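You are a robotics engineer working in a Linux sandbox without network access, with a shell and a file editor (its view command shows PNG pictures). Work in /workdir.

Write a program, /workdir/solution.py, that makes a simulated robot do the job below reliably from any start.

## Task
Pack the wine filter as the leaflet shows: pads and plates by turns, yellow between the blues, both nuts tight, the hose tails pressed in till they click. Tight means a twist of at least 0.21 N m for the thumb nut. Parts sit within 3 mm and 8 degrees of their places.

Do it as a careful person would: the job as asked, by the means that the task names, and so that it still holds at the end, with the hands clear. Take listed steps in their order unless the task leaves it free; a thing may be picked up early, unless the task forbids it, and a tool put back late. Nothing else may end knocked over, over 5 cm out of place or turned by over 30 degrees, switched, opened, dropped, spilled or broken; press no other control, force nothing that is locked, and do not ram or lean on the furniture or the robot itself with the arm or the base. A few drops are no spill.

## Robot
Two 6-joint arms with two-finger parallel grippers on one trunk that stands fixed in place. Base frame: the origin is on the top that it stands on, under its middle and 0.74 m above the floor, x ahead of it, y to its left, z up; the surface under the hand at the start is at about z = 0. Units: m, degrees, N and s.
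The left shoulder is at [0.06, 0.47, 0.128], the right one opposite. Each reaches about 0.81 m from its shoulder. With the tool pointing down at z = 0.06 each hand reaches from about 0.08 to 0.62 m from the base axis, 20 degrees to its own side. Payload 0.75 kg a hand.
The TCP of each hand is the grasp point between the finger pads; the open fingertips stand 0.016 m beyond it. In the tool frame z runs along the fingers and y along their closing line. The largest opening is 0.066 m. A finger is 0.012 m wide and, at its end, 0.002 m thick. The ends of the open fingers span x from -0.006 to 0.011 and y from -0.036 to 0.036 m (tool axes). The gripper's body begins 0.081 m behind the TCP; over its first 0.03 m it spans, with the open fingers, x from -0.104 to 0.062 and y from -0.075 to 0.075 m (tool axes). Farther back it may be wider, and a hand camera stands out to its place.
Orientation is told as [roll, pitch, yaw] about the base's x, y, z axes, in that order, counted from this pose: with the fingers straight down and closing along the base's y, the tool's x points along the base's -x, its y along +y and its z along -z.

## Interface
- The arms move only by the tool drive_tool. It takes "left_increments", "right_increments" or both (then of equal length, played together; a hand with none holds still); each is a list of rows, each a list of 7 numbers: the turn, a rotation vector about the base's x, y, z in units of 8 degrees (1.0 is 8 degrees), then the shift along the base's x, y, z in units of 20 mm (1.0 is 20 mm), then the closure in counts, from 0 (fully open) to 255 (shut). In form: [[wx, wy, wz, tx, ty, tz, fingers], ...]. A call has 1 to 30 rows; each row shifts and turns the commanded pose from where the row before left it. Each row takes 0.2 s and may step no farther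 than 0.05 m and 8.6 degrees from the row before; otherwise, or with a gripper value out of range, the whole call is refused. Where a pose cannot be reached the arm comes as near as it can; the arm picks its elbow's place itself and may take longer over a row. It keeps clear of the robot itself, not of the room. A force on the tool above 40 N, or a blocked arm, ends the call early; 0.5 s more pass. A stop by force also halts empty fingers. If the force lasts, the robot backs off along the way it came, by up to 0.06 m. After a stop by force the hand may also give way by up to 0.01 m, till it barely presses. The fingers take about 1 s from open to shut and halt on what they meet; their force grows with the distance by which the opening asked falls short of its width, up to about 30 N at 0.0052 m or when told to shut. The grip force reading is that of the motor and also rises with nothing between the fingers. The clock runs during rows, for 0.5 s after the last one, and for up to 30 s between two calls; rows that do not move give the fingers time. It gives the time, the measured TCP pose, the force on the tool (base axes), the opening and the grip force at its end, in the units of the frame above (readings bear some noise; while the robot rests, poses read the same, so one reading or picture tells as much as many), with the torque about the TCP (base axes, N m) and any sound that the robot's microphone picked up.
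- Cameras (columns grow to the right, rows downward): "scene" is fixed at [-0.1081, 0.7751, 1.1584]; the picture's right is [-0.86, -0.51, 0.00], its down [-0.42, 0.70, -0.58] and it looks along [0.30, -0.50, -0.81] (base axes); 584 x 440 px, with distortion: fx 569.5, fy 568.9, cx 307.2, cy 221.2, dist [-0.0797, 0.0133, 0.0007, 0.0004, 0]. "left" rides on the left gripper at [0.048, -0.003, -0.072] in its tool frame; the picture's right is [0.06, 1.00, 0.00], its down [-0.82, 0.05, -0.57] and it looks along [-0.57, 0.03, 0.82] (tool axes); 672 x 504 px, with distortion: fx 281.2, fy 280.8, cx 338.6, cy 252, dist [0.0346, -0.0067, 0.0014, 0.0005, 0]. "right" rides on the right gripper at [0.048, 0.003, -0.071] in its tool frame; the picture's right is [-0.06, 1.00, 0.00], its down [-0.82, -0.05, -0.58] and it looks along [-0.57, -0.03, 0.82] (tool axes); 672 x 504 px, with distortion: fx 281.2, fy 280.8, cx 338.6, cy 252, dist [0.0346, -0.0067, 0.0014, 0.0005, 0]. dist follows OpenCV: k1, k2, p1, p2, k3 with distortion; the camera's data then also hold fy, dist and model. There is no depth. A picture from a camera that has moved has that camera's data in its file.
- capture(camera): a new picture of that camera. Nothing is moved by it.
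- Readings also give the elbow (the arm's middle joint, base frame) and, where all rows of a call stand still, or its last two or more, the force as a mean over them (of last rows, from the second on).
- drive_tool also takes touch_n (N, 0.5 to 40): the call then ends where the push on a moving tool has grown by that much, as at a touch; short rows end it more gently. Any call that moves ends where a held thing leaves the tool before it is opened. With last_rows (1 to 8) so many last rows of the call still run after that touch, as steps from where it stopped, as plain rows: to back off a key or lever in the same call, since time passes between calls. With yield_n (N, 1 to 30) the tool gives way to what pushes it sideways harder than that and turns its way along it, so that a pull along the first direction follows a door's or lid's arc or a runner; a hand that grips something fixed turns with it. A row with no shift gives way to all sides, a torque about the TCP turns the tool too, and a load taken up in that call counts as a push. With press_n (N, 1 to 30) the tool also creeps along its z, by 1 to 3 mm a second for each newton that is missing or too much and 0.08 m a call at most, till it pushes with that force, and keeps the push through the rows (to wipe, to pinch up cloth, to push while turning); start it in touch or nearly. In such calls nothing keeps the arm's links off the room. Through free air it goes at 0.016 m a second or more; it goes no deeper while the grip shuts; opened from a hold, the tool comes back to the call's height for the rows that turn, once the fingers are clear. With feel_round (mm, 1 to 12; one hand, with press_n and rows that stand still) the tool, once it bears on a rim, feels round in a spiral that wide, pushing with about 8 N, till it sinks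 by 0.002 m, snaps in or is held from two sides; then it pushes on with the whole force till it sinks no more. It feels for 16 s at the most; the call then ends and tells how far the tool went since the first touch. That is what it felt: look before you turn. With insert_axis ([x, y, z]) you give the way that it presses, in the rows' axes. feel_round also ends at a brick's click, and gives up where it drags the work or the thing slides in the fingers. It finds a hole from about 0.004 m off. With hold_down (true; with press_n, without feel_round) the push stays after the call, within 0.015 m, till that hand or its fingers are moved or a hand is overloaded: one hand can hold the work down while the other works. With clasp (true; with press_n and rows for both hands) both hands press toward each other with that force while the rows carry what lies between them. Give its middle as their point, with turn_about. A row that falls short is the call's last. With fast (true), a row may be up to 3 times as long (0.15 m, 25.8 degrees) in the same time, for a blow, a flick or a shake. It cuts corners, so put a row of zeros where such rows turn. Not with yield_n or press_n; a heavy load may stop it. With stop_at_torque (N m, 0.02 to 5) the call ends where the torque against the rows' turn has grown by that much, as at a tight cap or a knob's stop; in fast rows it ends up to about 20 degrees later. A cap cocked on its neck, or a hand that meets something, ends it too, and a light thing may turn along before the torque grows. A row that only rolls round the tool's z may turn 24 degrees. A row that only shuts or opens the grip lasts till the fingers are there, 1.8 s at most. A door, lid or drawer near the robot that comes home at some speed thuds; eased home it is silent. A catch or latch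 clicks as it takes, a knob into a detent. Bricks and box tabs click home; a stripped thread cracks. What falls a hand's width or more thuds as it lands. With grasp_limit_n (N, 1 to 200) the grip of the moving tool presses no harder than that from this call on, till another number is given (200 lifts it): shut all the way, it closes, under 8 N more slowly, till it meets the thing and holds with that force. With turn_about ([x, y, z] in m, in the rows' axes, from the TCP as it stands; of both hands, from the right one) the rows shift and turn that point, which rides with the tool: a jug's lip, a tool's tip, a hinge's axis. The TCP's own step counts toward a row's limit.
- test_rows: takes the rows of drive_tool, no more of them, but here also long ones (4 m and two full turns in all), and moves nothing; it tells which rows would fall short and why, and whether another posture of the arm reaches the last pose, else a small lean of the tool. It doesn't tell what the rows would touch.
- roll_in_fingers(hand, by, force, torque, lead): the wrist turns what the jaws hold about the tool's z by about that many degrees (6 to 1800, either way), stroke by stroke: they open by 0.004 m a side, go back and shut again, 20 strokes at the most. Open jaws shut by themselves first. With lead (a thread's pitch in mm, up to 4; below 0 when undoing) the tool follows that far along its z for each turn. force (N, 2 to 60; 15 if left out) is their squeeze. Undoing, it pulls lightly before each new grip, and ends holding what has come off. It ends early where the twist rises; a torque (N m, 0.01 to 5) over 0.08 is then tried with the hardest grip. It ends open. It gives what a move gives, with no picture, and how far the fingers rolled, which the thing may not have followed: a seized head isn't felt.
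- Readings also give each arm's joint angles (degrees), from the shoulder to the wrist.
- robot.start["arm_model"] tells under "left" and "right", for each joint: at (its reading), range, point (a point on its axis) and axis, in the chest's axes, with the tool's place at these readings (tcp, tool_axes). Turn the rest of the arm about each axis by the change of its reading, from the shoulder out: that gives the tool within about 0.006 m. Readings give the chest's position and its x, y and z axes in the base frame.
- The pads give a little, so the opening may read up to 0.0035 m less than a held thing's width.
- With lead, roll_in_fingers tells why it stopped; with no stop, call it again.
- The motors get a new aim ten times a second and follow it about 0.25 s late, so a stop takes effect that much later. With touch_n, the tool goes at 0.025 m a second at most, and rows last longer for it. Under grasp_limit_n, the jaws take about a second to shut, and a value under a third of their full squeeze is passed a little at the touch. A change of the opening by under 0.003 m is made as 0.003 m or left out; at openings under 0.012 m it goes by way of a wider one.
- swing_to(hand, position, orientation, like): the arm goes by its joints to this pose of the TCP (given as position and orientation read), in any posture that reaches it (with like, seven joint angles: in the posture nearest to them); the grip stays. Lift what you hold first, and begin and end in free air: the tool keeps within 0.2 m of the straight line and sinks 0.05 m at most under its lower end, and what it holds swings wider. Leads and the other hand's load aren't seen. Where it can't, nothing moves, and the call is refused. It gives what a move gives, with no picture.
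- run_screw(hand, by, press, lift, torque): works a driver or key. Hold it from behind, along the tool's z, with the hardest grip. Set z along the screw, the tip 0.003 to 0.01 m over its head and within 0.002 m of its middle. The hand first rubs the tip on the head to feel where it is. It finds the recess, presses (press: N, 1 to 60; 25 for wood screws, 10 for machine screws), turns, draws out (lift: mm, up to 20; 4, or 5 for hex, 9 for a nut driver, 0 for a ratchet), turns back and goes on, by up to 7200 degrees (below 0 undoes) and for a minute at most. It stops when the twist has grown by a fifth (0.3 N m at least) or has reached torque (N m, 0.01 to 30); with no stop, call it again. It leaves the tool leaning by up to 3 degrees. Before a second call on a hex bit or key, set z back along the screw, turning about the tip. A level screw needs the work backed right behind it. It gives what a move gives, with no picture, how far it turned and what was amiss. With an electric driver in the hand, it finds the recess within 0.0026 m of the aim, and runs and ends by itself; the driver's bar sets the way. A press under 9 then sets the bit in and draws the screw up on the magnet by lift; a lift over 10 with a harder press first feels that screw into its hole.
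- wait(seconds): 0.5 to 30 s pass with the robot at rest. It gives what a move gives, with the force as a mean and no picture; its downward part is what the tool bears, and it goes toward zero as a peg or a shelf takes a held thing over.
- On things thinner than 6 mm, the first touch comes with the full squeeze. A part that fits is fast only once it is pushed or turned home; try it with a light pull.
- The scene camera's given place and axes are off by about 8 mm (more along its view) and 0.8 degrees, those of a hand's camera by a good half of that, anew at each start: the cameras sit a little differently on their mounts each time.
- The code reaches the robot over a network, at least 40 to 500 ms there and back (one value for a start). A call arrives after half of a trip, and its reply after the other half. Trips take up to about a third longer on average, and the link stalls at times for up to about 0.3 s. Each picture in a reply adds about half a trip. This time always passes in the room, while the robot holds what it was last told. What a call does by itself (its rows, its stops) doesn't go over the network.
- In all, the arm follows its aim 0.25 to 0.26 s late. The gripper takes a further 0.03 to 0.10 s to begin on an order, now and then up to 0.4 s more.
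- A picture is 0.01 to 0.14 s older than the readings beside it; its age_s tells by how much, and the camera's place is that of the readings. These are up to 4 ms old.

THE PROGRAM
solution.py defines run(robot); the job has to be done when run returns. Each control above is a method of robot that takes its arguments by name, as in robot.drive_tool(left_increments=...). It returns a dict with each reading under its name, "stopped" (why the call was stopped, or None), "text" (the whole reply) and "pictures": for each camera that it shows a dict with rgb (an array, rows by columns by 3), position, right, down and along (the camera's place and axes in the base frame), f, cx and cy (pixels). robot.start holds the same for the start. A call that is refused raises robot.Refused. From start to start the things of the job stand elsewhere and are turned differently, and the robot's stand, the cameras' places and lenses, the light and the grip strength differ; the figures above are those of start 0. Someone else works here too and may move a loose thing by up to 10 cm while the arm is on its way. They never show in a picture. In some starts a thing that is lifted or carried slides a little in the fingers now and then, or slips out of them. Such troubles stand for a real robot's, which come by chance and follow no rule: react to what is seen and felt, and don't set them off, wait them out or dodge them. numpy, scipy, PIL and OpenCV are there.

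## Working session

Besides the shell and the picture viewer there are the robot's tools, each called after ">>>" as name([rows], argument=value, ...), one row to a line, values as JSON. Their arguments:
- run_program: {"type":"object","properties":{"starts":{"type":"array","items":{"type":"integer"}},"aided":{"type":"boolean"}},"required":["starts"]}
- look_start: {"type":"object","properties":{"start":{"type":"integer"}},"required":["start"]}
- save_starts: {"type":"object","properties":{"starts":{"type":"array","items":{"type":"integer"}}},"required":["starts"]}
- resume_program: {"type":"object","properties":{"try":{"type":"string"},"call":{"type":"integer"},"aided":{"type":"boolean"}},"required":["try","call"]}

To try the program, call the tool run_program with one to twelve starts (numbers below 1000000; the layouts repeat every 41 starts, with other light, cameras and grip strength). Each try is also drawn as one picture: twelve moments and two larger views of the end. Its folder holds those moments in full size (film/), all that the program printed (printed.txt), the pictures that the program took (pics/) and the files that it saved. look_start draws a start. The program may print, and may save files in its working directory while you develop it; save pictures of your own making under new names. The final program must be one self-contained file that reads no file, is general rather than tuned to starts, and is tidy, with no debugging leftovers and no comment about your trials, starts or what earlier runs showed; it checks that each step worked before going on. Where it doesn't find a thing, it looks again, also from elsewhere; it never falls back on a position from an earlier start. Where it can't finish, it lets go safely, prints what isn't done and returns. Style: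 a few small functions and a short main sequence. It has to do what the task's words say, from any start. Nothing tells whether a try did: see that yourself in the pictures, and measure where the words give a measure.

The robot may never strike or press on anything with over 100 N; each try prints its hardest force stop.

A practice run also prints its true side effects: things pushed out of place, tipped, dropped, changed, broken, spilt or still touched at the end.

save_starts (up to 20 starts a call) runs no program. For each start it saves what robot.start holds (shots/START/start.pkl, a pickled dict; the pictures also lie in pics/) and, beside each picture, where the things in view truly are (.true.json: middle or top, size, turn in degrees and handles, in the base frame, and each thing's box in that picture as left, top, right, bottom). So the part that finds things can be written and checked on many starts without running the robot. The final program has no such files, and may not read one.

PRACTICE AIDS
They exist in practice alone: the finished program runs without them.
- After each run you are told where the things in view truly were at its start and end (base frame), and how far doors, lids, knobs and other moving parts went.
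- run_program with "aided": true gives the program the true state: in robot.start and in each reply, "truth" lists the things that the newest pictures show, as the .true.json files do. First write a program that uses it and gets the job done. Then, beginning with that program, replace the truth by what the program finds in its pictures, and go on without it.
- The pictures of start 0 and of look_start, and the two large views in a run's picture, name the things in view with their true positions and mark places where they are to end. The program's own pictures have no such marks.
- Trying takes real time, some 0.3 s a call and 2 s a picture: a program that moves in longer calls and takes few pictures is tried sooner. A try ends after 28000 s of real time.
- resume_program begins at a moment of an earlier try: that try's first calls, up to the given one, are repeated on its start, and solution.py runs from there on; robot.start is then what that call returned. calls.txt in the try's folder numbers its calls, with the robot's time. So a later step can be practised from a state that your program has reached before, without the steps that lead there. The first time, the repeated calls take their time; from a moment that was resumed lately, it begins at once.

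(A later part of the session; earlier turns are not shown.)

>>> run_program(starts=[4100,4106,4108,4109,4110,4112,4113,4118,4121,4124,4131,4136])

```text
start 4100: the program ran to its end; ended at 1009 s after 566 calls; force stops 0; side effects: none; picture: runs/036_start4100/film.png
truly, at the start (base frame, m): filter pad middle [0.311, 0.392, 0.018], turned -110.0 degrees; blue filter plate middle [0.196, -0.267, 0.02], turned -83.0 degrees; filter pad middle [0.393, 0.363, 0.018], turned -110.0 degrees; yellow filter plate middle [0.369, -0.247, 0.02], turned -83.0 degrees; filter pad middle [0.474, 0.333, 0.018], turned -110.0 degrees; blue filter plate middle [0.282, -0.257, 0.02], turned -83.0 degrees; filter pad middle [0.556, 0.304, 0.018], turned -110.0 degrees; pressure plate middle [0.455, -0.236, 0.028], turned -83.0 degrees; thick washer middle [0.204, 0.088, 0.018], turned -75.0 degrees; thick washer middle [0.243, -0.059, 0.018], turned -75.0 degrees; thumb nut middle [0.189, 0.144, 0.016], turned -75.0 degrees; hose tail middle [0.217, 0.038, 0.033], turned -75.0 degrees; thumb nut middle [0.275, -0.123, 0.016], turned 164.0 degrees; hose tail middle [0.229, -0.009, 0.033], turned -75.0 degrees; fittings block middle [0.223, 0.015, 0.01], turned -75.0 degrees; plate rest middle [0.325, -0.252, 0.008], turned -83.0 degrees
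truly, at the end (base frame, m): filter pad middle [0.324, 0.04, 0.032], turned -89.0 degrees; blue filter plate middle [0.325, 0.039, 0.038], turned -89.0 degrees; filter pad middle [0.325, 0.039, 0.044], turned -89.0 degrees; yellow filter plate middle [0.325, 0.039, 0.05], turned -89.0 degrees; filter pad middle [0.326, 0.039, 0.056], turned -89.0 degrees; blue filter plate middle [0.325, 0.039, 0.062], turned -89.0 degrees; filter pad middle [0.325, 0.038, 0.068], turned -88.0 degrees; pressure plate middle [0.325, 0.038, 0.082], turned -89.0 degrees; thick washer middle [0.324, 0.111, 0.084], turned -72.0 degrees; thumb nut middle [0.323, 0.111, 0.094], turned -69.0 degrees; hose tail middle [0.324, 0.062, 0.107], turned -75.0 degrees; thumb nut middle [0.326, -0.033, 0.094], turned -178.0 degrees; hose tail middle [0.325, 0.014, 0.107], turned -67.0 degrees; plate rest middle [0.325, -0.252, 0.008], turned -83.0 degrees; pad rest middle [0.433, 0.348, 0.008], turned -110.0 degrees; fittings block middle [0.223, 0.015, 0.01], turned -75.0 degrees
[472] thumb nut: tight at 0.35 N m
[494] thumb nut: tight at 0.35 N m
[564] The filter is packed.

start 4106: the program ran to its end; ended at 1108 s after 597 calls; force stops 0; side effects: none; picture: runs/036_start4106/film.png
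truly, at the start (base frame, m): filter pad middle [0.229, 0.258, 0.018], turned -90.0 degrees; blue filter plate middle [0.205, -0.326, 0.02], turned -81.0 degrees; filter pad middle [0.316, 0.257, 0.018], turned -90.0 degrees; yellow filter plate middle [0.376, -0.298, 0.02], turned -81.0 degrees; filter pad middle [0.403, 0.257, 0.018], turned -90.0 degrees; blue filter plate middle [0.29, -0.312, 0.02], turned -81.0 degrees; filter pad middle [0.49, 0.256, 0.018], turned -90.0 degrees; pressure plate middle [0.462, -0.284, 0.028], turned -81.0 degrees; thick washer middle [0.234, 0.056, 0.018], turned -82.0 degrees; thick washer middle [0.256, -0.094, 0.018], turned -82.0 degrees; thumb nut middle [0.226, 0.114, 0.016], turned -82.0 degrees; hose tail middle [0.242, 0.005, 0.033], turned -82.0 degrees; thumb nut middle [0.265, -0.152, 0.016], turned -82.0 degrees; hose tail middle [0.249, -0.043, 0.033], turned -82.0 degrees; pad rest middle [0.36, 0.257, 0.008], turned -90.0 degrees; fittings block middle [0.245, -0.019, 0.01], turned -82.0 degrees
truly, at the end (base frame, m): filter pad middle [0.357, 0.006, 0.032], turned -91.0 degrees; blue filter plate middle [0.357, 0.005, 0.038], turned -91.0 degrees; filter pad middle [0.358, 0.007, 0.044], turned -92.0 degrees; yellow filter plate middle [0.356, 0.005, 0.05], turned -91.0 degrees; filter pad middle [0.356, 0.005, 0.056], turned -92.0 degrees; blue filter plate middle [0.356, 0.005, 0.062], turned -92.0 degrees; filter pad middle [0.356, 0.005, 0.068], turned -92.0 degrees; pressure plate middle [0.356, 0.005, 0.082], turned -91.0 degrees; thick washer middle [0.359, 0.078, 0.084], turned -79.0 degrees; thick washer middle [0.355, -0.066, 0.084], turned -78.0 degrees; thumb nut middle [0.359, 0.078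, 0.094], turned -61.0 degrees; hose tail middle [0.357, 0.029, 0.107], turned -77.0 degrees; thumb nut middle [0.355, -0.066, 0.094], turned -58.0 degrees; hose tail middle [0.356, -0.019, 0.107], turned -106.0 degrees; plate rest middle [0.334, -0.305, 0.008], turned -81.0 degrees; pad rest middle [0.36, 0.257, 0.008], turned -90.0 degrees
[496] thumb nut: tight at 0.36 N m
[519] thumb nut: tight at 0.37 N m
[595] The filter is packed.

start 4108: the program ran to its end; ended at 1170 s after 629 calls; force stops 0; side effects: none; picture: runs/036_start4108/film.png
truly, at the start (base frame, m): filter pad middle [0.26, 0.365, 0.018], turned -74.0 degrees; blue filter plate middle [0.149, -0.21, 0.02], turned -68.0 degrees; filter pad middle [0.344, 0.388, 0.018], turned -74.0 degrees; yellow filter plate middle [0.311, -0.146, 0.02], turned -68.0 degrees; filter pad middle [0.428, 0.412, 0.018], turned -74.0 degrees; blue filter plate middle [0.23, -0.178, 0.02], turned -68.0 degrees; filter pad middle [0.511, 0.436, 0.018], turned -74.0 degrees; pressure plate middle [0.392, -0.115, 0.028], turned -68.0 degrees; thick washer middle [0.158, 0.16, 0.018], turned -102.0 degrees; thick washer middle [0.126, 0.011, 0.018], turned -102.0 degrees; thumb nut middle [0.17, 0.217, 0.016], turned -102.0 degrees; hose tail middle [0.147, 0.109, 0.033], turned -102.0 degrees; thumb nut middle [0.113, -0.045, 0.016], turned -102.0 degrees; hose tail middle [0.137, 0.062, 0.033], turned -102.0 degrees; pad rest middle [0.386, 0.4, 0.008], turned -74.0 degrees; fittings block middle [0.142, 0.086, 0.01], turned -102.0 degrees
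truly, at the end (base frame, m): filter pad middle [0.289, 0.112, 0.032], turned -79.0 degrees; blue filter plate middle [0.289, 0.114, 0.038], turned -79.0 degrees; filter pad middle [0.289, 0.114, 0.044], turned -79.0 degrees; yellow filter plate middle [0.288, 0.114, 0.05], turned -79.0 degrees; filter pad middle [0.289, 0.112, 0.056], turned -79.0 degrees; blue filter plate middle [0.288, 0.113, 0.062], turned -79.0 degrees; filter pad middle [0.289, 0.112, 0.068], turned -78.0 degrees; pressure plate middle [0.288, 0.113, 0.082], turned -78.0 degrees; thick washer middle [0.275, 0.184, 0.084], turned -105.0 degrees; thick washer middle [0.302, 0.043, 0.084], turned -107.0 degrees; thumb nut middle [0.274, 0.183, 0.094], turned -107.0 degrees; hose tail middle [0.283, 0.137, 0.107], turned -106.0 degrees; thumb nut middle [0.302, 0.042, 0.094], turned -99.0 degrees; hose tail middle [0.293, 0.09, 0.107], turned -106.0 degrees; pad rest middle [0.386, 0.4, 0.008], turned -74.0 degrees; plate rest middle [0.271, -0.162, 0.008], turned -68.0 degrees
[533] thumb nut: tight at 0.34 N m
[554] thumb nut: tight at 0.33 N m
[627] The filter is packed.

start 4109: the program ran to its end; ended at 1013 s after 577 calls; force stops 0; side effects: none; picture: runs/036_start4109/film.png
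truly, at the start (base frame, m): filter pad middle [0.24, 0.344, 0.018], turned -105.0 degrees; blue filter plate middle [0.186, -0.311, 0.02], turned -73.0 degrees; filter pad middle [0.324, 0.322, 0.018], turned -105.0 degrees; yellow filter plate middle [0.352, -0.261, 0.02], turned -73.0 degrees; filter pad middle [0.408, 0.3, 0.018], turned -105.0 degrees; blue filter plate middle [0.269, -0.286, 0.02], turned -73.0 degrees; filter pad middle [0.492, 0.278, 0.018], turned -105.0 degrees; pressure plate middle [0.436, -0.235, 0.028], turned -73.0 degrees; thick washer middle [0.237, 0.114, 0.018], turned -96.0 degrees; thick washer middle [0.22, -0.037, 0.018], turned -96.0 degrees; thumb nut middle [0.244, 0.172, 0.016], turned -96.0 degrees; hose tail middle [0.231, 0.063, 0.033], turned -96.0 degrees; thumb nut middle [0.203, -0.104, 0.016], turned -50.0 degrees; hose tail middle [0.226, 0.015, 0.033], turned -96.0 degrees; pad rest middle [0.366, 0.311, 0.008], turned -105.0 degrees; fittings block middle [0.229, 0.039, 0.01], turned -96.0 degrees
truly, at the end (base frame, m): filter pad middle [0.338, 0.031, 0.032], turned -92.0 degrees; blue filter plate middle [0.338, 0.031, 0.038], turned 88.0 degrees; filter pad middle [0.339, 0.031, 0.044], turned -93.0 degrees; yellow filter plate middle [0.339, 0.031, 0.05], turned -93.0 degrees; filter pad middle [0.339, 0.031, 0.068], turned -92.0 degrees; blue filter plate middle [0.338, 0.03, 0.062], turned -92.0 degrees; filter pad middle [0.338, 0.03, 0.056], turned -92.0 degrees; pressure plate middle [0.339, 0.029, 0.082], turned -92.0 degrees; thick washer middle [0.335, -0.041, 0.084], turned -115.0 degrees; thick washer middle [0.341, 0.102, 0.084], turned -99.0 degrees; thumb nut middle [0.341, 0.102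, 0.094], turned -74.0 degrees; hose tail middle [0.34, 0.053, 0.107], turned -97.0 degrees; thumb nut middle [0.336, -0.042, 0.094], turned -7.0 degrees; hose tail middle [0.338, 0.005, 0.107], turned -111.0 degrees; plate rest middle [0.311, -0.273, 0.008], turned -73.0 degrees; pad rest middle [0.366, 0.311, 0.008], turned -105.0 degrees
[487] thumb nut: tight at 0.35 N m
[507] thumb nut: tight at 0.33 N m
[575] The filter is packed.

start 4110: the program ran to its end; ended at 1001 s after 577 calls; force stops 0; side effects: none; picture: runs/036_start4110/film.png
truly, at the start (base frame, m): filter pad middle [0.223, 0.343, 0.018], turned -113.0 degrees; blue filter plate middle [0.099, -0.251, 0.02], turned -100.0 degrees; filter pad middle [0.303, 0.308, 0.018], turned -113.0 degrees; yellow filter plate middle [0.271, -0.28, 0.02], turned -100.0 degrees; filter pad middle [0.383, 0.273, 0.018], turned -113.0 degrees; blue filter plate middle [0.185, -0.266, 0.02], turned -100.0 degrees; filter pad middle [0.463, 0.239, 0.018], turned -113.0 degrees; pressure plate middle [0.357, -0.295, 0.028], turned -100.0 degrees; thick washer middle [0.173, 0.087, 0.018], turned -86.0 degrees; thick washer middle [0.182, -0.065, 0.018], turned -86.0 degrees; thumb nut middle [0.169, 0.144, 0.016], turned -86.0 degrees; hose tail middle [0.176, 0.035, 0.033], turned -86.0 degrees; thumb nut middle [0.178, -0.137, 0.016], turned -138.0 degrees; hose tail middle [0.179, -0.013, 0.033], turned -86.0 degrees; fittings block middle [0.177, 0.011, 0.01], turned -86.0 degrees; plate rest middle [0.228, -0.273, 0.008], turned -100.0 degrees
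truly, at the end (base frame, m): filter pad middle [0.317, -0.009, 0.032], turned -99.0 degrees; blue filter plate middle [0.319, -0.01, 0.062], turned -99.0 degrees; filter pad middle [0.317, -0.009, 0.044], turned -98.0 degrees; yellow filter plate middle [0.318, -0.01, 0.05], turned -99.0 degrees; filter pad middle [0.318, -0.01, 0.056], turned -99.0 degrees; blue filter plate middle [0.318, -0.009, 0.038], turned -99.0 degrees; filter pad middle [0.317, -0.008, 0.068], turned -99.0 degrees; pressure plate middle [0.318, -0.009, 0.082], turned -99.0 degrees; thick washer middle [0.329, 0.063, 0.084], turned -86.0 degrees; thumb nut middle [0.329, 0.062, 0.094], turned -50.0 degrees; hose tail middle [0.314, -0.032, 0.107], turned -77.0 degrees; thumb nut middle [0.307, -0.08, 0.094], turned -101.0 degrees; hose tail middle [0.322, 0.015, 0.107], turned -88.0 degrees; pad rest middle [0.343, 0.291, 0.008], turned -113.0 degrees; plate rest middle [0.228, -0.273, 0.008], turned -100.0 degrees; fittings block middle [0.177, 0.01, 0.01], turned -86.0 degrees
[464] thumb nut: tight at 0.33 N m
[484] thumb nut: tight at 0.33 N m
[575] The filter is packed.

start 4112: the program ran to its end; ended at 1308 s after 659 calls; force stops 0; side effects: none; picture: runs/036_start4112/film.png
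truly, at the start (base frame, m): filter pad middle [0.281, 0.254, 0.018], turned -87.0 degrees; blue filter plate middle [0.076, -0.259, 0.02], turned -93.0 degrees; filter pad middle [0.368, 0.259, 0.018], turned -87.0 degrees; yellow filter plate middle [0.25, -0.267, 0.02], turned -93.0 degrees; filter pad middle [0.455, 0.264, 0.018], turned -87.0 degrees; blue filter plate middle [0.163, -0.263, 0.02], turned -93.0 degrees; filter pad middle [0.542, 0.269, 0.018], turned -87.0 degrees; pressure plate middle [0.336, -0.272, 0.028], turned -93.0 degrees; thick washer middle [0.157, 0.089, 0.018], turned -76.0 degrees; thick washer middle [0.192, -0.059, 0.018], turned -76.0 degrees; thumb nut middle [0.143, 0.145, 0.016], turned -76.0 degrees; hose tail middle [0.169, 0.038, 0.033], turned -76.0 degrees; thumb nut middle [0.206, -0.115, 0.016], turned -76.0 degrees; hose tail middle [0.18, -0.008, 0.033], turned -76.0 degrees; plate rest middle [0.206, -0.265, 0.008], turned -93.0 degrees; pad rest middle [0.411, 0.262, 0.008], turned -87.0 degrees
truly, at the end (base frame, m): blue filter plate middle [0.266, 0.022, 0.062], turned -88.0 degrees; filter pad middle [0.267, 0.022, 0.044], turned -88.0 degrees; yellow filter plate middle [0.267, 0.023, 0.05], turned -88.0 degrees; filter pad middle [0.267, 0.023, 0.056], turned -88.0 degrees; blue filter plate middle [0.266, 0.023, 0.038], turned -88.0 degrees; filter pad middle [0.267, 0.022, 0.068], turned -88.0 degrees; pressure plate middle [0.267, 0.023, 0.082], turned -88.0 degrees; thick washer middle [0.264, 0.094, 0.084], turned -73.0 degrees; thick washer middle [0.269, -0.05, 0.084], turned -72.0 degrees; thumb nut middle [0.264, 0.095, 0.094], turned -44.0 degrees; hose tail middle [0.266, 0.047, 0.107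], turned -73.0 degrees; thumb nut middle [0.27, -0.049, 0.094], turned -41.0 degrees; hose tail middle [0.268, -0.001, 0.107], turned -72.0 degrees; plate rest middle [0.206, -0.265, 0.008], turned -93.0 degrees; pad rest middle [0.411, 0.262, 0.008], turned -87.0 degrees; fittings block middle [0.174, 0.017, 0.01], turned -76.0 degrees
[535] thumb nut: tight at 0.38 N m
[554] thumb nut: tight at 0.37 N m
[657] The filter is packed.

start 4113: the program ran to its end; ended at 1171 s after 659 calls; force stops 0; side effects: none; picture: runs/036_start4113/film.png
truly, at the start (base frame, m): filter pad middle [0.376, 0.28, 0.018], turned -92.0 degrees; blue filter plate middle [0.18, -0.233, 0.02], turned -99.0 degrees; filter pad middle [0.463, 0.277, 0.018], turned -92.0 degrees; yellow filter plate middle [0.352, -0.261, 0.02], turned -99.0 degrees; filter pad middle [0.55, 0.274, 0.018], turned -92.0 degrees; blue filter plate middle [0.266, -0.247, 0.02], turned -99.0 degrees; filter pad middle [0.637, 0.271, 0.018], turned -92.0 degrees; pressure plate middle [0.438, -0.275, 0.028], turned -99.0 degrees; thick washer middle [0.229, 0.104, 0.018], turned -88.0 degrees; thick washer middle [0.233, -0.047, 0.018], turned -88.0 degrees; thumb nut middle [0.216, 0.152, 0.016], turned -45.0 degrees; hose tail middle [0.231, 0.052, 0.033], turned -88.0 degrees; thumb nut middle [0.235, -0.105, 0.016], turned -88.0 degrees; hose tail middle [0.232, 0.004, 0.033], turned -88.0 degrees; fittings block middle [0.231, 0.028, 0.01], turned -88.0 degrees; plate rest middle [0.309, -0.254, 0.008], turned -99.0 degrees
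truly, at the end (base frame, m): blue filter plate middle [0.36, 0.032, 0.038], turned -99.0 degrees; filter pad middle [0.36, 0.032, 0.044], turned -100.0 degrees; yellow filter plate middle [0.361, 0.032, 0.05], turned -99.0 degrees; filter pad middle [0.36, 0.032, 0.056], turned -100.0 degrees; blue filter plate middle [0.36, 0.032, 0.062], turned -100.0 degrees; filter pad middle [0.36, 0.033, 0.068], turned -99.0 degrees; pressure plate middle [0.36, 0.032, 0.082], turned -100.0 degrees; thick washer middle [0.373, 0.103, 0.084], turned -87.0 degrees; thumb nut middle [0.373, 0.104, 0.094], turned -22.0 degrees; hose tail middle [0.364, 0.055, 0.107], turned -90.0 degrees; thumb nut middle [0.349, -0.038, 0.094], turned -78.0 degrees; hose tail middle [0.356, 0.008, 0.107], turned -90.0 degrees; plate rest middle [0.309, -0.254, 0.008], turned -99.0 degrees; pad rest middle [0.506, 0.276, 0.008], turned -92.0 degrees; fittings block middle [0.231, 0.028, 0.01], turned -88.0 degrees
[547] thumb nut: tight at 0.36 N m
[567] thumb nut: tight at 0.33 N m
[657] The filter is packed.

start 4118: the program ran to its end; ended at 1212 s after 610 calls; force stops 0; side effects: none; picture: runs/036_start4118/film.png
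truly, at the start (base frame, m): filter pad middle [0.249, 0.35, 0.018], turned -80.0 degrees; blue filter plate middle [0.153, -0.225, 0.02], turned -84.0 degrees; filter pad middle [0.335, 0.365, 0.018], turned -80.0 degrees; yellow filter plate middle [0.326, -0.207, 0.02], turned -84.0 degrees; filter pad middle [0.42, 0.38, 0.018], turned -80.0 degrees; blue filter plate middle [0.24, -0.216, 0.02], turned -84.0 degrees; filter pad middle [0.506, 0.396, 0.018], turned -80.0 degrees; pressure plate middle [0.413, -0.197, 0.028], turned -84.0 degrees; thick washer middle [0.251, 0.138, 0.018], turned -75.0 degrees; thick washer middle [0.291, -0.009, 0.018], turned -75.0 degrees; thumb nut middle [0.235, 0.194, 0.016], turned -75.0 degrees; hose tail middle [0.264, 0.088, 0.033], turned -75.0 degrees; thumb nut middle [0.31, -0.052, 0.016], turned 115.0 degrees; hose tail middle [0.277, 0.041, 0.033], turned -75.0 degrees; fittings block middle [0.271, 0.064, 0.01], turned -75.0 degrees; plate rest middle [0.283, -0.211, 0.008], turned -84.0 degrees
truly, at the end (base frame, m): filter pad middle [0.367, 0.094, 0.032], turned -92.0 degrees; blue filter plate middle [0.368, 0.095, 0.038], turned 88.0 degrees; filter pad middle [0.368, 0.094, 0.044], turned -92.0 degrees; yellow filter plate middle [0.369, 0.094, 0.05], turned -92.0 degrees; filter pad middle [0.368, 0.094, 0.056], turned -92.0 degrees; blue filter plate middle [0.367, 0.094, 0.062], turned -92.0 degrees; filter pad middle [0.369, 0.094, 0.068], turned -92.0 degrees; pressure plate middle [0.368, 0.094, 0.082], turned -92.0 degrees; thick washer middle [0.371, 0.166, 0.084], turned -72.0 degrees; thumb nut middle [0.371, 0.167, 0.094], turned -77.0 degrees; hose tail middle [0.369, 0.118, 0.107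], turned -73.0 degrees; thumb nut middle [0.365, 0.023, 0.094], turned 137.0 degrees; hose tail middle [0.367, 0.07, 0.107], turned -50.0 degrees; pad rest middle [0.378, 0.373, 0.008], turned -80.0 degrees; plate rest middle [0.283, -0.211, 0.008], turned -84.0 degrees; fittings block middle [0.27, 0.065, 0.01], turned -75.0 degrees
[504] thumb nut: tight at 0.34 N m
[528] thumb nut: tight at 0.35 N m
[608] The filter is packed.

start 4121: the program ran to its end; ended at 1271 s after 636 calls; force stops 0; side effects: none; picture: runs/036_start4121/film.png
truly, at the start (base frame, m): filter pad middle [0.145, 0.234, 0.018], turned -105.0 degrees; blue filter plate middle [0.284, -0.366, 0.02], turned -94.0 degrees; filter pad middle [0.229, 0.211, 0.018], turned -105.0 degrees; yellow filter plate middle [0.458, -0.378, 0.02], turned -94.0 degrees; filter pad middle [0.313, 0.188, 0.018], turned -105.0 degrees; blue filter plate middle [0.371, -0.372, 0.02], turned -94.0 degrees; filter pad middle [0.397, 0.165, 0.018], turned -105.0 degrees; pressure plate middle [0.545, -0.383, 0.028], turned -94.0 degrees; thick washer middle [0.188, -0.025, 0.018], turned -90.0 degrees; thick washer middle [0.188, -0.177, 0.018], turned -90.0 degrees; thumb nut middle [0.188, 0.033, 0.016], turned -90.0 degrees; hose tail middle [0.188, -0.077, 0.033], turned -90.0 degrees; thumb nut middle [0.187, -0.235, 0.016], turned -90.0 degrees; hose tail middle [0.188, -0.125, 0.033], turned -90.0 degrees; fittings block middle [0.188, -0.101, 0.01], turned -90.0 degrees; pad rest middle [0.271, 0.2, 0.008], turned -105.0 degrees
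truly, at the end (base frame, m): filter pad middle [0.272, -0.08, 0.032], turned -87.0 degrees; blue filter plate middle [0.272, -0.08, 0.038], turned -87.0 degrees; filter pad middle [0.273, -0.081, 0.044], turned -86.0 degrees; yellow filter plate middle [0.273, -0.08, 0.05], turned -87.0 degrees; filter pad middle [0.272, -0.081, 0.056], turned -87.0 degrees; blue filter plate middle [0.273, -0.081, 0.062], turned -87.0 degrees; filter pad middle [0.272, -0.081, 0.068], turned -87.0 degrees; pressure plate middle [0.273, -0.08, 0.082], turned -87.0 degrees; thick washer middle [0.268, -0.009, 0.084], turned -90.0 degrees; thick washer middle [0.276, -0.153, 0.084], turned -89.0 degrees; thumb nut middle [0.268, -0.009, 0.094], turned -68.0 degrees; hose tail middle [0.271, -0.056, 0.107], turned -82.0 degrees; thumb nut middle [0.277, -0.153, 0.094], turned -61.0 degrees; hose tail middle [0.274, -0.104, 0.107], turned -73.0 degrees; plate rest middle [0.414, -0.375, 0.008], turned -94.0 degrees; pad rest middle [0.271, 0.2, 0.008], turned -105.0 degrees
[531] thumb nut: tight at 0.34 N m
[552] thumb nut: tight at 0.35 N m
[634] The filter is packed.

start 4124: the program ran to its end; ended at 738 s after 349 calls; force stops 0; side effects: none; picture: runs/036_start4124/film.png
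truly, at the start (base frame, m): filter pad middle [0.244, 0.351, 0.018], turned -82.0 degrees; blue filter plate middle [0.185, -0.2, 0.02], turned -87.0 degrees; filter pad middle [0.33, 0.363, 0.018], turned -82.0 degrees; yellow filter plate middle [0.359, -0.192, 0.02], turned -87.0 degrees; filter pad middle [0.416, 0.375, 0.018], turned -82.0 degrees; blue filter plate middle [0.272, -0.196, 0.02], turned -87.0 degrees; filter pad middle [0.502, 0.386, 0.018], turned -82.0 degrees; pressure plate middle [0.446, -0.188, 0.028], turned -87.0 degrees; thick washer middle [0.159, 0.185, 0.018], turned -74.0 degrees; thick washer middle [0.202, 0.039, 0.018], turned -74.0 degrees; thumb nut middle [0.142, 0.24, 0.016], turned -74.0 degrees; hose tail middle [0.173, 0.135, 0.033], turned -74.0 degrees; thumb nut middle [0.206, -0.026, 0.016], turned 4.0 degrees; hose tail middle [0.187, 0.089, 0.033], turned -74.0 degrees; pad rest middle [0.373, 0.369, 0.008], turned -82.0 degrees; plate rest middle [0.316, -0.194, 0.008], turned -87.0 degrees
truly, at the end (base frame, m): filter pad middle [0.283, 0.109, 0.032], turned -81.0 degrees; blue filter plate middle [0.282, 0.109, 0.038], turned -80.0 degrees; filter pad middle [0.283, 0.111, 0.044], turned -80.0 degrees; yellow filter plate middle [0.282, 0.109, 0.05], turned -81.0 degrees; filter pad middle [0.282, 0.111, 0.056], turned -80.0 degrees; blue filter plate middle [0.281, 0.11, 0.062], turned 99.0 degrees; filter pad middle [0.289, 0.106, 0.094], turned -80.0 degrees; pressure plate middle [0.446, -0.188, 0.028], turned -87.0 degrees; thick washer middle [0.159, 0.185, 0.018], turned -74.0 degrees; thick washer middle [0.202, 0.039, 0.018], turned -74.0 degrees; thumb nut middle [0.142, 0.24, 0.016], turned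 -74.0 degrees; hose tail middle [0.173, 0.135, 0.033], turned -74.0 degrees; thumb nut middle [0.206, -0.026, 0.016], turned 4.0 degrees; hose tail middle [0.187, 0.089, 0.033], turned -74.0 degrees; pad rest middle [0.373, 0.369, 0.008], turned -82.0 degrees; plate rest middle [0.316, -0.194, 0.008], turned -87.0 degrees
[249] filter pad: it does not sit in the fingers
[345] Stopped: no filter pad is to be seen. Not done: put_on filter pad; put_on pressure plate; put_on thick washer; put_on thick washer; put_on thumb nut; run_down thumb nut; put_on thumb nut; run_down thumb nut; tighten thumb nut; tighten thumb nut; put_on hose tail; press_home hose tail; put_on hose tail; press_home hose tail

start 4131: the program ran to its end; ended at 1366 s after 708 calls; force stops 0; side effects: none; picture: runs/036_start4131/film.png
truly, at the start (base frame, m): filter pad middle [0.387, 0.282, 0.018], turned -90.0 degrees; blue filter plate middle [0.116, -0.222, 0.02], turned -85.0 degrees; filter pad middle [0.474, 0.282, 0.018], turned -90.0 degrees; yellow filter plate middle [0.289, -0.206, 0.02], turned -85.0 degrees; filter pad middle [0.561, 0.282, 0.018], turned -90.0 degrees; blue filter plate middle [0.202, -0.214, 0.02], turned -85.0 degrees; filter pad middle [0.648, 0.282, 0.018], turned -90.0 degrees; pressure plate middle [0.376, -0.198, 0.028], turned -85.0 degrees; thick washer middle [0.219, 0.148, 0.018], turned -95.0 degrees; thick washer middle [0.205, -0.003, 0.018], turned -95.0 degrees; thumb nut middle [0.206, 0.216, 0.016], turned 163.0 degrees; hose tail middle [0.214, 0.097, 0.033], turned -95.0 degrees; thumb nut middle [0.2, -0.061, 0.016], turned -95.0 degrees; hose tail middle [0.21, 0.049, 0.033], turned -95.0 degrees; leaflet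 middle [0.593, -0.082, 0.133], turned -88.0 degrees; pad rest middle [0.518, 0.282, 0.008], turned -90.0 degrees
truly, at the end (base frame, m): filter pad middle [0.343, 0.054, 0.032], turned -95.0 degrees; blue filter plate middle [0.343, 0.056, 0.038], turned 85.0 degrees; filter pad middle [0.343, 0.054, 0.044], turned -95.0 degrees; yellow filter plate middle [0.343, 0.054, 0.05], turned -95.0 degrees; filter pad middle [0.343, 0.055, 0.056], turned -95.0 degrees; blue filter plate middle [0.343, 0.054, 0.062], turned -96.0 degrees; filter pad middle [0.343, 0.054, 0.068], turned -95.0 degrees; pressure plate middle [0.343, 0.055, 0.082], turned -95.0 degrees; thick washer middle [0.35, 0.127, 0.084], turned -97.0 degrees; thumb nut middle [0.35, 0.127, 0.094], turned -175.0 degrees; hose tail middle [0.345, 0.079, 0.107], turned -98.0 degrees; thumb nut middle [0.336, -0.017, 0.094], turned -69.0 degrees; hose tail middle [0.341, 0.031, 0.107], turned -101.0 degrees; plate rest middle [0.246, -0.21, 0.008], turned -85.0 degrees; pad rest middle [0.518, 0.282, 0.008], turned -90.0 degrees; fittings block middle [0.212, 0.075, 0.01], turned -95.0 degrees
[260] filter pad: it had to be drawn nearer
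[612] thumb nut: tight at 0.37 N m
[632] thumb nut: tight at 0.34 N m
[706] The filter is packed.

start 4136: the program ran to its end; ended at 1001 s after 568 calls; force stops 0; side effects: none; picture: runs/036_start4136/film.png
truly, at the start (base frame, m): filter pad middle [0.227, 0.436, 0.018], turned -107.0 degrees; blue filter plate middle [0.184, -0.206, 0.02], turned -81.0 degrees; filter pad middle [0.31, 0.411, 0.018], turned -107.0 degrees; yellow filter plate middle [0.355, -0.177, 0.02], turned -81.0 degrees; filter pad middle [0.393, 0.386, 0.018], turned -107.0 degrees; blue filter plate middle [0.27, -0.191, 0.02], turned -81.0 degrees; filter pad middle [0.477, 0.361, 0.018], turned -107.0 degrees; pressure plate middle [0.441, -0.163, 0.028], turned -81.0 degrees; thick washer middle [0.196, 0.232, 0.018], turned -82.0 degrees; thick washer middle [0.217, 0.081, 0.018], turned -82.0 degrees; thumb nut middle [0.188, 0.289, 0.016], turned -82.0 degrees; hose tail middle [0.203, 0.18, 0.033], turned -82.0 degrees; thumb nut middle [0.224, 0.024, 0.016], turned -82.0 degrees; hose tail middle [0.21, 0.133, 0.033], turned -82.0 degrees; pad rest middle [0.352, 0.399, 0.008], turned -107.0 degrees; fittings block middle [0.206, 0.157, 0.01], turned -82.0 degrees
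truly, at the end (base frame, m): filter pad middle [0.353, 0.117, 0.032], turned -98.0 degrees; blue filter plate middle [0.352, 0.117, 0.038], turned 82.0 degrees; filter pad middle [0.353, 0.118, 0.044], turned -98.0 degrees; yellow filter plate middle [0.353, 0.116, 0.05], turned -98.0 degrees; filter pad middle [0.353, 0.116, 0.056], turned -98.0 degrees; blue filter plate middle [0.353, 0.116, 0.062], turned -98.0 degrees; filter pad middle [0.353, 0.116, 0.068], turned -98.0 degrees; pressure plate middle [0.353, 0.116, 0.082], turned -98.0 degrees; thick washer middle [0.363, 0.188, 0.084], turned -80.0 degrees; thick washer middle [0.344, 0.045, 0.084], turned -80.0 degrees; thumb nut middle [0.363, 0.188, 0.094], turned -58.0 degrees; hose tail middle [0.349, 0.092, 0.107], turned -80.0 degrees; thumb nut middle [0.343, 0.046, 0.094], turned -56.0 degrees; hose tail middle [0.356, 0.14, 0.107], turned -76.0 degrees; pad rest middle [0.352, 0.399, 0.008], turned -107.0 degrees; plate rest middle [0.313, -0.184, 0.008], turned -81.0 degrees
[485] thumb nut: tight at 0.35 N m
[503] thumb nut: tight at 0.36 N m
[566] The filter is packed.
```

```bash
cd /workdir; ls runs | tail -15; awk '/STEP 6/{f=1} f' runs/036_start4124/log.txt | cut -c1-260 | head -120
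```

```text
035_start55
035_start64
035_start96
036_start4100
036_start4106
036_start4108
036_start4109
036_start4110
036_start4112
036_start4113
036_start4118
036_start4121
036_start4124
036_start4131
036_start4136
 215    416 STEP 6 put_on filter pad 0 real 332
 220    431   v58 search pad (508.7 391.8 17.7 h98 t0.4) d [0.3 0.3 0.5 | -5.3 -2.2 6.7] s0.70 n176
 222    436   v59 search pad (508.5 392.7 14.7 h98 t1.8) d [0.4 -1.9 -0.0 | -0.1 0.9 -2.9] s0.87 n218
 222    436   plan left lean 0 x 2 (508.5 392.7 14.7 h98 t0.0) (289.7 112.9 97.4 h99 t0.0)
 226    446   v60 pick pad (508.6 390.9 14.0 h98 t0.2) d [0.2 0.2 -0.3 | 0.1 -1.8 -0.7] s0.94 n125
 228    448   v61 pick pad (508.4 390.5 13.5 h98 t0.4) d [0.3 0.2 -0.1 | -0.2 -0.3 -0.5] s0.96 n123
 235    458   shut 55.4 [-1.9 -0.2  0.2]
 235    458   picked [0.1 -0.2 -0.6 | -1.0 0.0 0.3]
 238    464   v62 in_hand pad (1.5 0.1 9.4 h-0 t179.6) d [-0.1 -0.2 0.2 | 0.0 0.1 0.1] s0.92 n110
 238    464   v62 in_hand pad (1.5 0.1 9.4 h-0 t179.5) d [-0.1 -0.2 0.2 | 0.0 0.1 0.1] s0.92 n110
 241    473   wiggled [-0.2 0.1 0.3 | 2.2 0.4 0.6] [ 1.1 -0.7  6.7]
 242    473   v63 in_hand pad (-7.2 3.1 2.8 h0 t179.5) d [-0.1 -0.0 0.5 | -8.7 3.0 -6.6] s0.74 n93
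 242    473   v63 in_hand pad (-7.5 3.1 2.8 h0 t179.5) d [-0.2 0.0 0.5 | -9.0 3.0 -6.6] s0.75 n94
 248    485   REPLY stopped in row 23 (left hand): the held thing left the tool; the commanded pose is now the measured one heard None
 249    485   v64 in_hand pad (-7.8 1.5 1.6 h-0 t178.5) d [0.0 -1.0 -0.3 | -0.6 -1.6 -1.1] s0.35 n25
 249    485   v64 in_hand pad (-5.6 2.6 -3.4 h0 t177.1) d [0.0 3.3 0.1 | 1.6 -0.5 -6.2] s0.35 n24
 249    485 PRINT filter pad: it does not sit in the fingers
 252    489   v65 sighted pad (288.4 113.0 63.2 h100 t1.1) d [-1.0 0.2 0.1 | -1.3 0.0 -2.8] s0.79 n103
 254    495   v66 sighted pad (288.6 112.8 62.7 h99 t3.2) d [0.8 -3.1 -0.0 | -1.1 -0.1 -3.3] s0.73 n168
 256    499   v67 sighted pad (288.2 112.3 59.3 h100 t1.3) d [-1.1 0.6 0.1 | -1.6 -0.6 -6.7] s0.76 n140
 283    562   v78 search pad (453.9 -185.0 26.1 h93 t0.7) d [-0.2 0.7 2.6 | -0.1 -3.0 15.1] s0.94 n189
 311    636   v89 search pad (455.2 -183.9 22.3 h93 t3.6) d [1.4 -3.4 2.9 | -1.8 -7.9 11.3] s0.88 n235
 345    727 PRINT Stopped: no filter pad is to be seen. Not done: put_on filter pad; put_on pressure plate; put_on thick washer; put_on thick washer; put_on thumb nut; run_down thumb nut; put_on thumb nut; run_down thumb nut; tighten thumb nut; tighten thumb n
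```

```bash
cd /workdir; cat src/f_steps.py
```

```text
# ---------------------------------------------------------------- taking a part and putting it on

# The ways to grip, in turn: the plan's rank, the hand's yaw on a round part (degrees), its offset along a plate (mm).
WAYS = ((1, 0, 0), (1, 0, 15), (1, -30, -15), (1, 60, 30), (2, -60, -30),
        (4, 0, 0), (1, 30, 15), (8, -30, -15), (1, 90, 0), (16, 0, 0))
FEELING_ROUND = 1.4 * MM * np.array([(0, 0), (0, 0), (1, 0), (-1, 0), (0, 1), (0, -1),
                                     (1, 1), (-1, -1), (1, -1), (-1, 1)])


def pick(bench, kind, plan):
    """Looks at the part twice on the way down, grips it, and gives its pose in the tool's frame."""
    arm, grip, place, _ = plan
    arm.open_to(opening(kind))
    spread = doubt(6, 4, 8, 8) if tilt(place) > DEG else ROUGH
    for height in (80, 25):
        bench.travel(arm, shift(z=height * MM) @ place @ grip)
        found = identify(arm.look(), kind, place, spread, 0.55 if kind.round else 0.68)
        if not found:
            raise Trouble("it is not where it was seen")
        place, spread = levelled(kind, found.pose), doubt(np.clip(tilt(found.pose) / DEG, 1.5, 6), 2.5, 3, 3)
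    lowest = min(carry(place, kind.shape.points)[:, 2].min(), place[2, 3])
    hand = kept_above(place @ grip, lowest if 0 < lowest < ON_RIBS * MM else 0, kind.width)
    arm.settle(shift(z=22 * MM) @ hand, doubt(1, 0.6, 1, 3))
    arm.move(shift(z=3 * MM) @ hand, pace=0.25)
    arm.settle(hand, doubt(1, 0.6, 1, 1.2))
    if norm(twist(arm.pose, hand)[3:]) > 7 * MM:
        raise Trouble("the hand did not get down to it")
    arm.open_to(0, 15 if kind is PAD else 200)
    if not arm.holds(kind):
        raise Trouble("the fingers did not close on it")
    held = inv(arm.pose) @ place
    return shift(y=-held[1, 3]) @ held


def in_hand(arm, kind, held):
    """The part's pose in the tool's frame, measured anew: it may have slid or swung in the fingers."""
    view = arm.look()
    view.move_to(arm.mount)
    slid, swung = (fit(view, kind.shape, held, np.r_[np.array([0.4, swing, 0.4]) * DEG, np.array([along, 0.8, 5]) * MM])
                   for swing, along in ((0.5 if kind.round else 1.5, 3), (7, 7)))
    found = swung if swung.support > slid.support + 0.06 else slid
    if not arm.holds(kind) or found.support < 0.45:
        raise Trouble("it does not sit in the fingers")
    return found.pose


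def socket_seen(bench, arm, held, goal):
    """The goal, shifted as far as the pressure plate is seen to lie off the filter's middle."""
    view, plate = arm.look(), bench.place_of(STACK[-1])
    view.blockers += TAIL.shape.solids_at(arm.pose @ held)
    found = fit(view, PRESSURE.shape, plate, doubt(0.3, 0.5, 1.5, 1.5))
    return shift(*(found.pose - plate)[:2, 3]) @ goal if found.support > 0.5 else goal


def insert(bench, arm, seat, goal, held):
    """Carries the part over its rods or socket and works it on; gives its pose in the tool's frame."""
    def at(height, aside=(0, 0)):
        return shift(*aside, (seat.mouth + height) * MM - goal[2, 3]) @ goal @ inv(held)

    arm.move(arm.drawn_in(shift(z=0.03) @ arm.pose), pace=0.5)
    bench.travel(arm, at(22))
    held = in_hand(arm, seat.kind, held)
    if seat.kind is TAIL:
        goal = socket_seen(bench, arm, held, goal)
    for aside in FEELING_ROUND:
        with contextlib.suppress(Trouble):
            arm.move(at(7, aside), pace=0.2)
            arm.settle(at(3, aside), doubt(1, 3, 0.5, 1.5) if seat.kind.round else doubt(0.8, 0.25, 0.5, 1.5))
            arm.wiggle_to(at(-9, aside))
        held = in_hand(arm, seat.kind, held)
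        ends = np.array([(ROD_X, 0, 0), (-ROD_X, 0, 0)]) * MM * (not seat.kind.round)
        if carry(arm.pose @ held, ends)[:, 2].max() < (seat.mouth - 3.5) * MM:
            return held
    raise Trouble("it would not go on")


def lower(bench, arm, seat, goal, held):
    """Takes the part down its rods as far as the hand has room, and lets go."""
    part = level(*goal[:2, 3], (seat.z + 3) * MM, heading(goal))
    hand = kept_above(part @ inv(held), (seat.z + 4) * MM, arm.width)
    while hand[2, 3] < arm.pose[2, 3] and not bench.clear(hand, opening(seat.kind)):
        hand = shift(z=2 * MM) @ hand
    if hand[2, 3] < arm.pose[2, 3] - 4 * MM:
        arm.move(hand, pace=0.3)


def let_go(arm):
    arm.open_to(arm.width + 16)
    for _ in range(2):
        with contextlib.suppress(Trouble):
            return arm.move(arm.drawn_in(shift(z=max(0.03, 0.145 - arm.pose[2, 3])) @ arm.pose), pace=0.6)


def sighted(bench, seat, height):
    """Where the part is, if it is on its rods or in its socket; it is looked for near a height (mm)."""
    goal = shift(z=(height - seat.z) * MM) @ bench.place_of(seat)
    for yaw in (None, 0, 45):
        view = bench.arm.look() if yaw is None else bench.look_at(level(*goal[:2, 3], 0.1, yaw * DEG), 0.06)
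        found = view and identify(view, seat.kind, goal, doubt(0.5 if seat.kind.round else 2, 1, 1.5, 4))
        if found and apart(found.pose, goal) < 4 * MM:
            return found.pose
    return None


def draw_nearer(bench, kind, place):
    """Hooks the shut fingers behind a part that lies too far out to be gripped, and draws it in."""
    arm = min(bench.arms, key=lambda arm: arm.distance(place))
    away = arm.bearing(place)
    if not kind.round:
        away += wrapped(heading(place) + np.pi / 2 - away, np.pi)
    behind = level(*place[:3, 3], away) @ shift((kind.width / 2 + 24) * MM)
    hook = arm.vantage(behind, FINGER_END * MM)
    if arm.distance(place) < 0.5 or hook is None or not bench.clear(hook, 0):
        raise Trouble("no hand can get at it")
    hook = kept_above(hook, MM, 0)
    arm.open_to(4)
    bench.travel(arm, shift(z=0.03) @ hook)
    arm.settle(hook, doubt(3, 3, 3, 1.5))
    arm.move(shift(*-0.06 * behind[:2, 0]) @ hook, pace=0.25)
    raise Trouble("it had to be drawn nearer")


def bring(bench, seat, place, rank, yaw, offset):
    """Takes the part from its place to its seat. If it will not go on, it is laid back."""
    goal = shift(z=(seat.mouth - 9 - seat.z) * MM) @ bench.place_of(seat)
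    plans = list(itertools.islice(bench.plans(seat.kind, place, goal, yaw * DEG, offset), rank))
    if not plans:
        draw_nearer(bench, seat.kind, place)
    plan = plans[-1]
    arm, held = plan.arm, pick(bench, seat.kind, plan)
    taken_from = arm.pose @ held
    if seat.kind is NUT and 20 < tilt(place) / DEG < 60 and tilt(plan.grip @ DOWN) > 40 * DEG:
        arm.move(shift(*0.018 * place[:2, 2] / norm(place[:2, 2]), 3 * MM) @ arm.pose, pace=0.2)
        raise Trouble("it had to be drawn off what it leant on")
    try:
        held = insert(bench, arm, seat, plan.goal, held)
    except Trouble:
        if arm.holds(seat.kind):
            bench.travel(arm, shift(z=0.03) @ taken_from @ inv(held))
            arm.move(shift(z=4 * MM) @ taken_from @ inv(held), pace=0.25)
        raise
    lower(bench, arm, seat, plan.goal, held)


def put_on(bench, seat):
    """Fetches a part till it is seen in its seat; after a miss it is sought anew and gripped another way."""
    kind, goal = seat.kind, bench.place_of(seat)
    near = shift(-0.1) @ goal if kind.round else shift(0.15, 0.3 if kind is PAD else -0.3)
    for way in WAYS:
        place = levelled(kind, bench.search(kind, near)[1].pose)
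        try:
            bring(bench, seat, place, *way)
        except Trouble as trouble:
            print(f"{kind.name}: {trouble}")
            near = bench.arm.pose
            for hints in bench.hints.values():
                hints.clear()
        let_go(bench.arm)
        pose = sighted(bench, seat, seat.z) if apart(bench.arm.pose, goal) < 0.05 else None
        if pose is not None and -2.5 * MM < (pose - goal)[2, 3] < 5 * MM:
            return bench.add_obstacle(kind, goal)
    raise Trouble(f"the {kind.name} could not be put on")


# ---------------------------------------------------------------- nuts and hose tails

STROKE = 320
TWIST = 0.33


def take_hold(bench, seat, kind, height):
    """Brings an open hand, as upright as may be, over a part that is on the filter."""
    place = shift(z=(height - seat.z) * MM) @ bench.place_of(seat)
    plan = next(bench.plans(kind, place, place, rise=0), None)
    if not plan:
        raise Trouble(f"no hand can get at the {kind.name}")
    plan.arm.open_to(opening(kind))
    bench.travel(plan.arm, shift(z=0.028) @ plan.place @ plan.grip)
    return plan


def grip_nut(bench, arm, seat, height, ahead, force):
    """Turns the open hand back till it has so many degrees ahead of it, and grips the nut. Gives the nut's height."""
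    def over(nut, rise):
        return level(*nut[:3, 3], heading(arm.pose @ DOWN)) @ shift(z=rise * MM) @ grip_on(NUT)

    nut = shift(z=(height - seat.z) * MM) @ bench.place_of(seat)
    arm.open_to(opening(NUT))
    arm.move(over(nut, 5), pace=0.4)
    arm.roll(STROKE / 2 + arm.sign * arm.joints[5] / DEG - ahead, 23)
    found = identify(arm.look(), NUT, nut, doubt(0.3, 1, 1.5, 2.5), 0.45)
    if not found:
        raise Trouble("the nut is not on its rod")
    arm.settle(over(found.pose, 2), doubt(1.5, 5, 0.9, 1.7))
    arm.open_to(0, force)
    arm.ease()
    return found.pose[2, 3] / MM


def run_down(bench, seat):
    """Spins the nut with a light grip till it lies on its washer."""
    arm, height = take_hold(bench, seat, NUT, seat.z).arm, (NUT_HOME + THREAD_TOP) / 2
    for _ in range(16):
        height = grip_nut(bench, arm, seat, height, STROKE, 12)
        if "torque" in str(arm.roll(STROKE, 14, stop_at_torque=0.09)) and height < NUT_HOME + 2.2:
            return let_go(arm)
    raise Trouble("the nut does not run down")


def tighten(bench, seat):
    """Turns the nut on in small steps with the full grip, till the wrist reads the twist with some to spare."""
    arm = take_hold(bench, seat, NUT, NUT_HOME).arm
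    for _ in range(4):
        grip_nut(bench, arm, seat, NUT_HOME, STROKE / 2 + 30, 200)
        twists = [0, 0, 0]
        for _ in range(28):
            arm.roll(5 if twists[-1] > TWIST / 2 else 10, 4)
            twists.append(arm.moment[2])
            if np.mean(twists[-3:]) > TWIST:
                print(f"thumb nut: tight at {np.mean(twists[-3:]):.2f} N m")
                return let_go(arm)
            if -arm.sign * arm.joints[5] > STROKE / 2 * DEG:
                break
    raise Trouble("the nut does not come tight")


def press_home(bench, seat):
    """Holds the tail by its barb, with the fingertips on its collar, and pushes till it clicks."""
    barb = TAIL._replace(width=11, fingertips=25)
    for force in (16, 28, 30, 30):
        if "snap" in bench.arm.sounds:
            break
        arm, grip, place, _ = take_hold(bench, seat, barb, seat.z)
        found = identify(arm.look(), TAIL, place, doubt(1, 1, 1.5, 2), 0.45)
        if not found:
            raise Trouble("the hose tail is not in its socket")
        arm.move(shift(z=4 * MM) @ levelled(TAIL, found.pose) @ grip, pace=0.3)
        arm.settle(levelled(TAIL, found.pose) @ grip, doubt(1, 5, 0.7, 1.5))
        arm.open_to(0)
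        for rows, push in ((14, force), (4, 1)):
            arm.drive([STILL] * rows, press_n=push, insert_axis=[0, 0, -1])
        let_go(arm)
    if "snap" not in bench.arm.sounds:
        raise Trouble("the hose tail did not click")
    bench.arm.sounds = ""


# ---------------------------------------------------------------- the job

LAYERS = PAD, BLUE, PAD, YELLOW, PAD, BLUE, PAD, PRESSURE
LEVELS = BED_TOP + np.cumsum([0] + [kind.thickness for kind in LAYERS])
NUT_HOME = LEVELS[-1] + WASHER.thickness
STACK = [Seat(kind, 0, z, ROD_TOP) for kind, z in zip(LAYERS, LEVELS)]
WASHERS = [Seat(WASHER, x, LEVELS[-1], ROD_TOP) for x in (ROD_X, -ROD_X)]
NUTS = [Seat(NUT, x, THREAD_TOP, ROD_TOP) for x in (ROD_X, -ROD_X)]
TAILS = [Seat(TAIL, x, LEVELS[-1] + 1.5, LEVELS[-1] + 12) for x in (SOCKET_X, -SOCKET_X)]
STEPS = ([(put_on, seat) for seat in STACK + WASHERS]
         + [(step, seat) for seat in NUTS for step in (put_on, run_down)] + [(tighten, seat) for seat in NUTS[::-1]]
         + [(step, seat) for seat in TAILS for step in (put_on, press_home)])


def persist(bench, step, seat):
    """Does a step. Turning and pressing are begun anew if they are cut short; putting on has its own second tries."""
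    for _ in range(0 if step is put_on else 2):
        try:
            return step(bench, seat)
        except Trouble as trouble:
            print(f"{seat.kind.name}: {trouble}")
            let_go(bench.arm)
    return step(bench, seat)


def run(robot):
    bench, to_do = Bench(robot), list(STEPS)
    try:
        for arm in bench.arms:
            bench.calibrate(arm)
        while to_do:
            persist(bench, *to_do[0])
            to_do.pop(0)
        print("The filter is packed.")
    except (Trouble, robot.Refused) as trouble:
        print(f"Stopped: {trouble}. Not done:", "; ".join(f"{step.__name__} {seat.kind.name}" for step, seat in to_do))
        let_go(bench.arm)
    for arm in bench.arms:
        with contextlib.suppress(Trouble):
            bench.travel(arm, arm.home)
```

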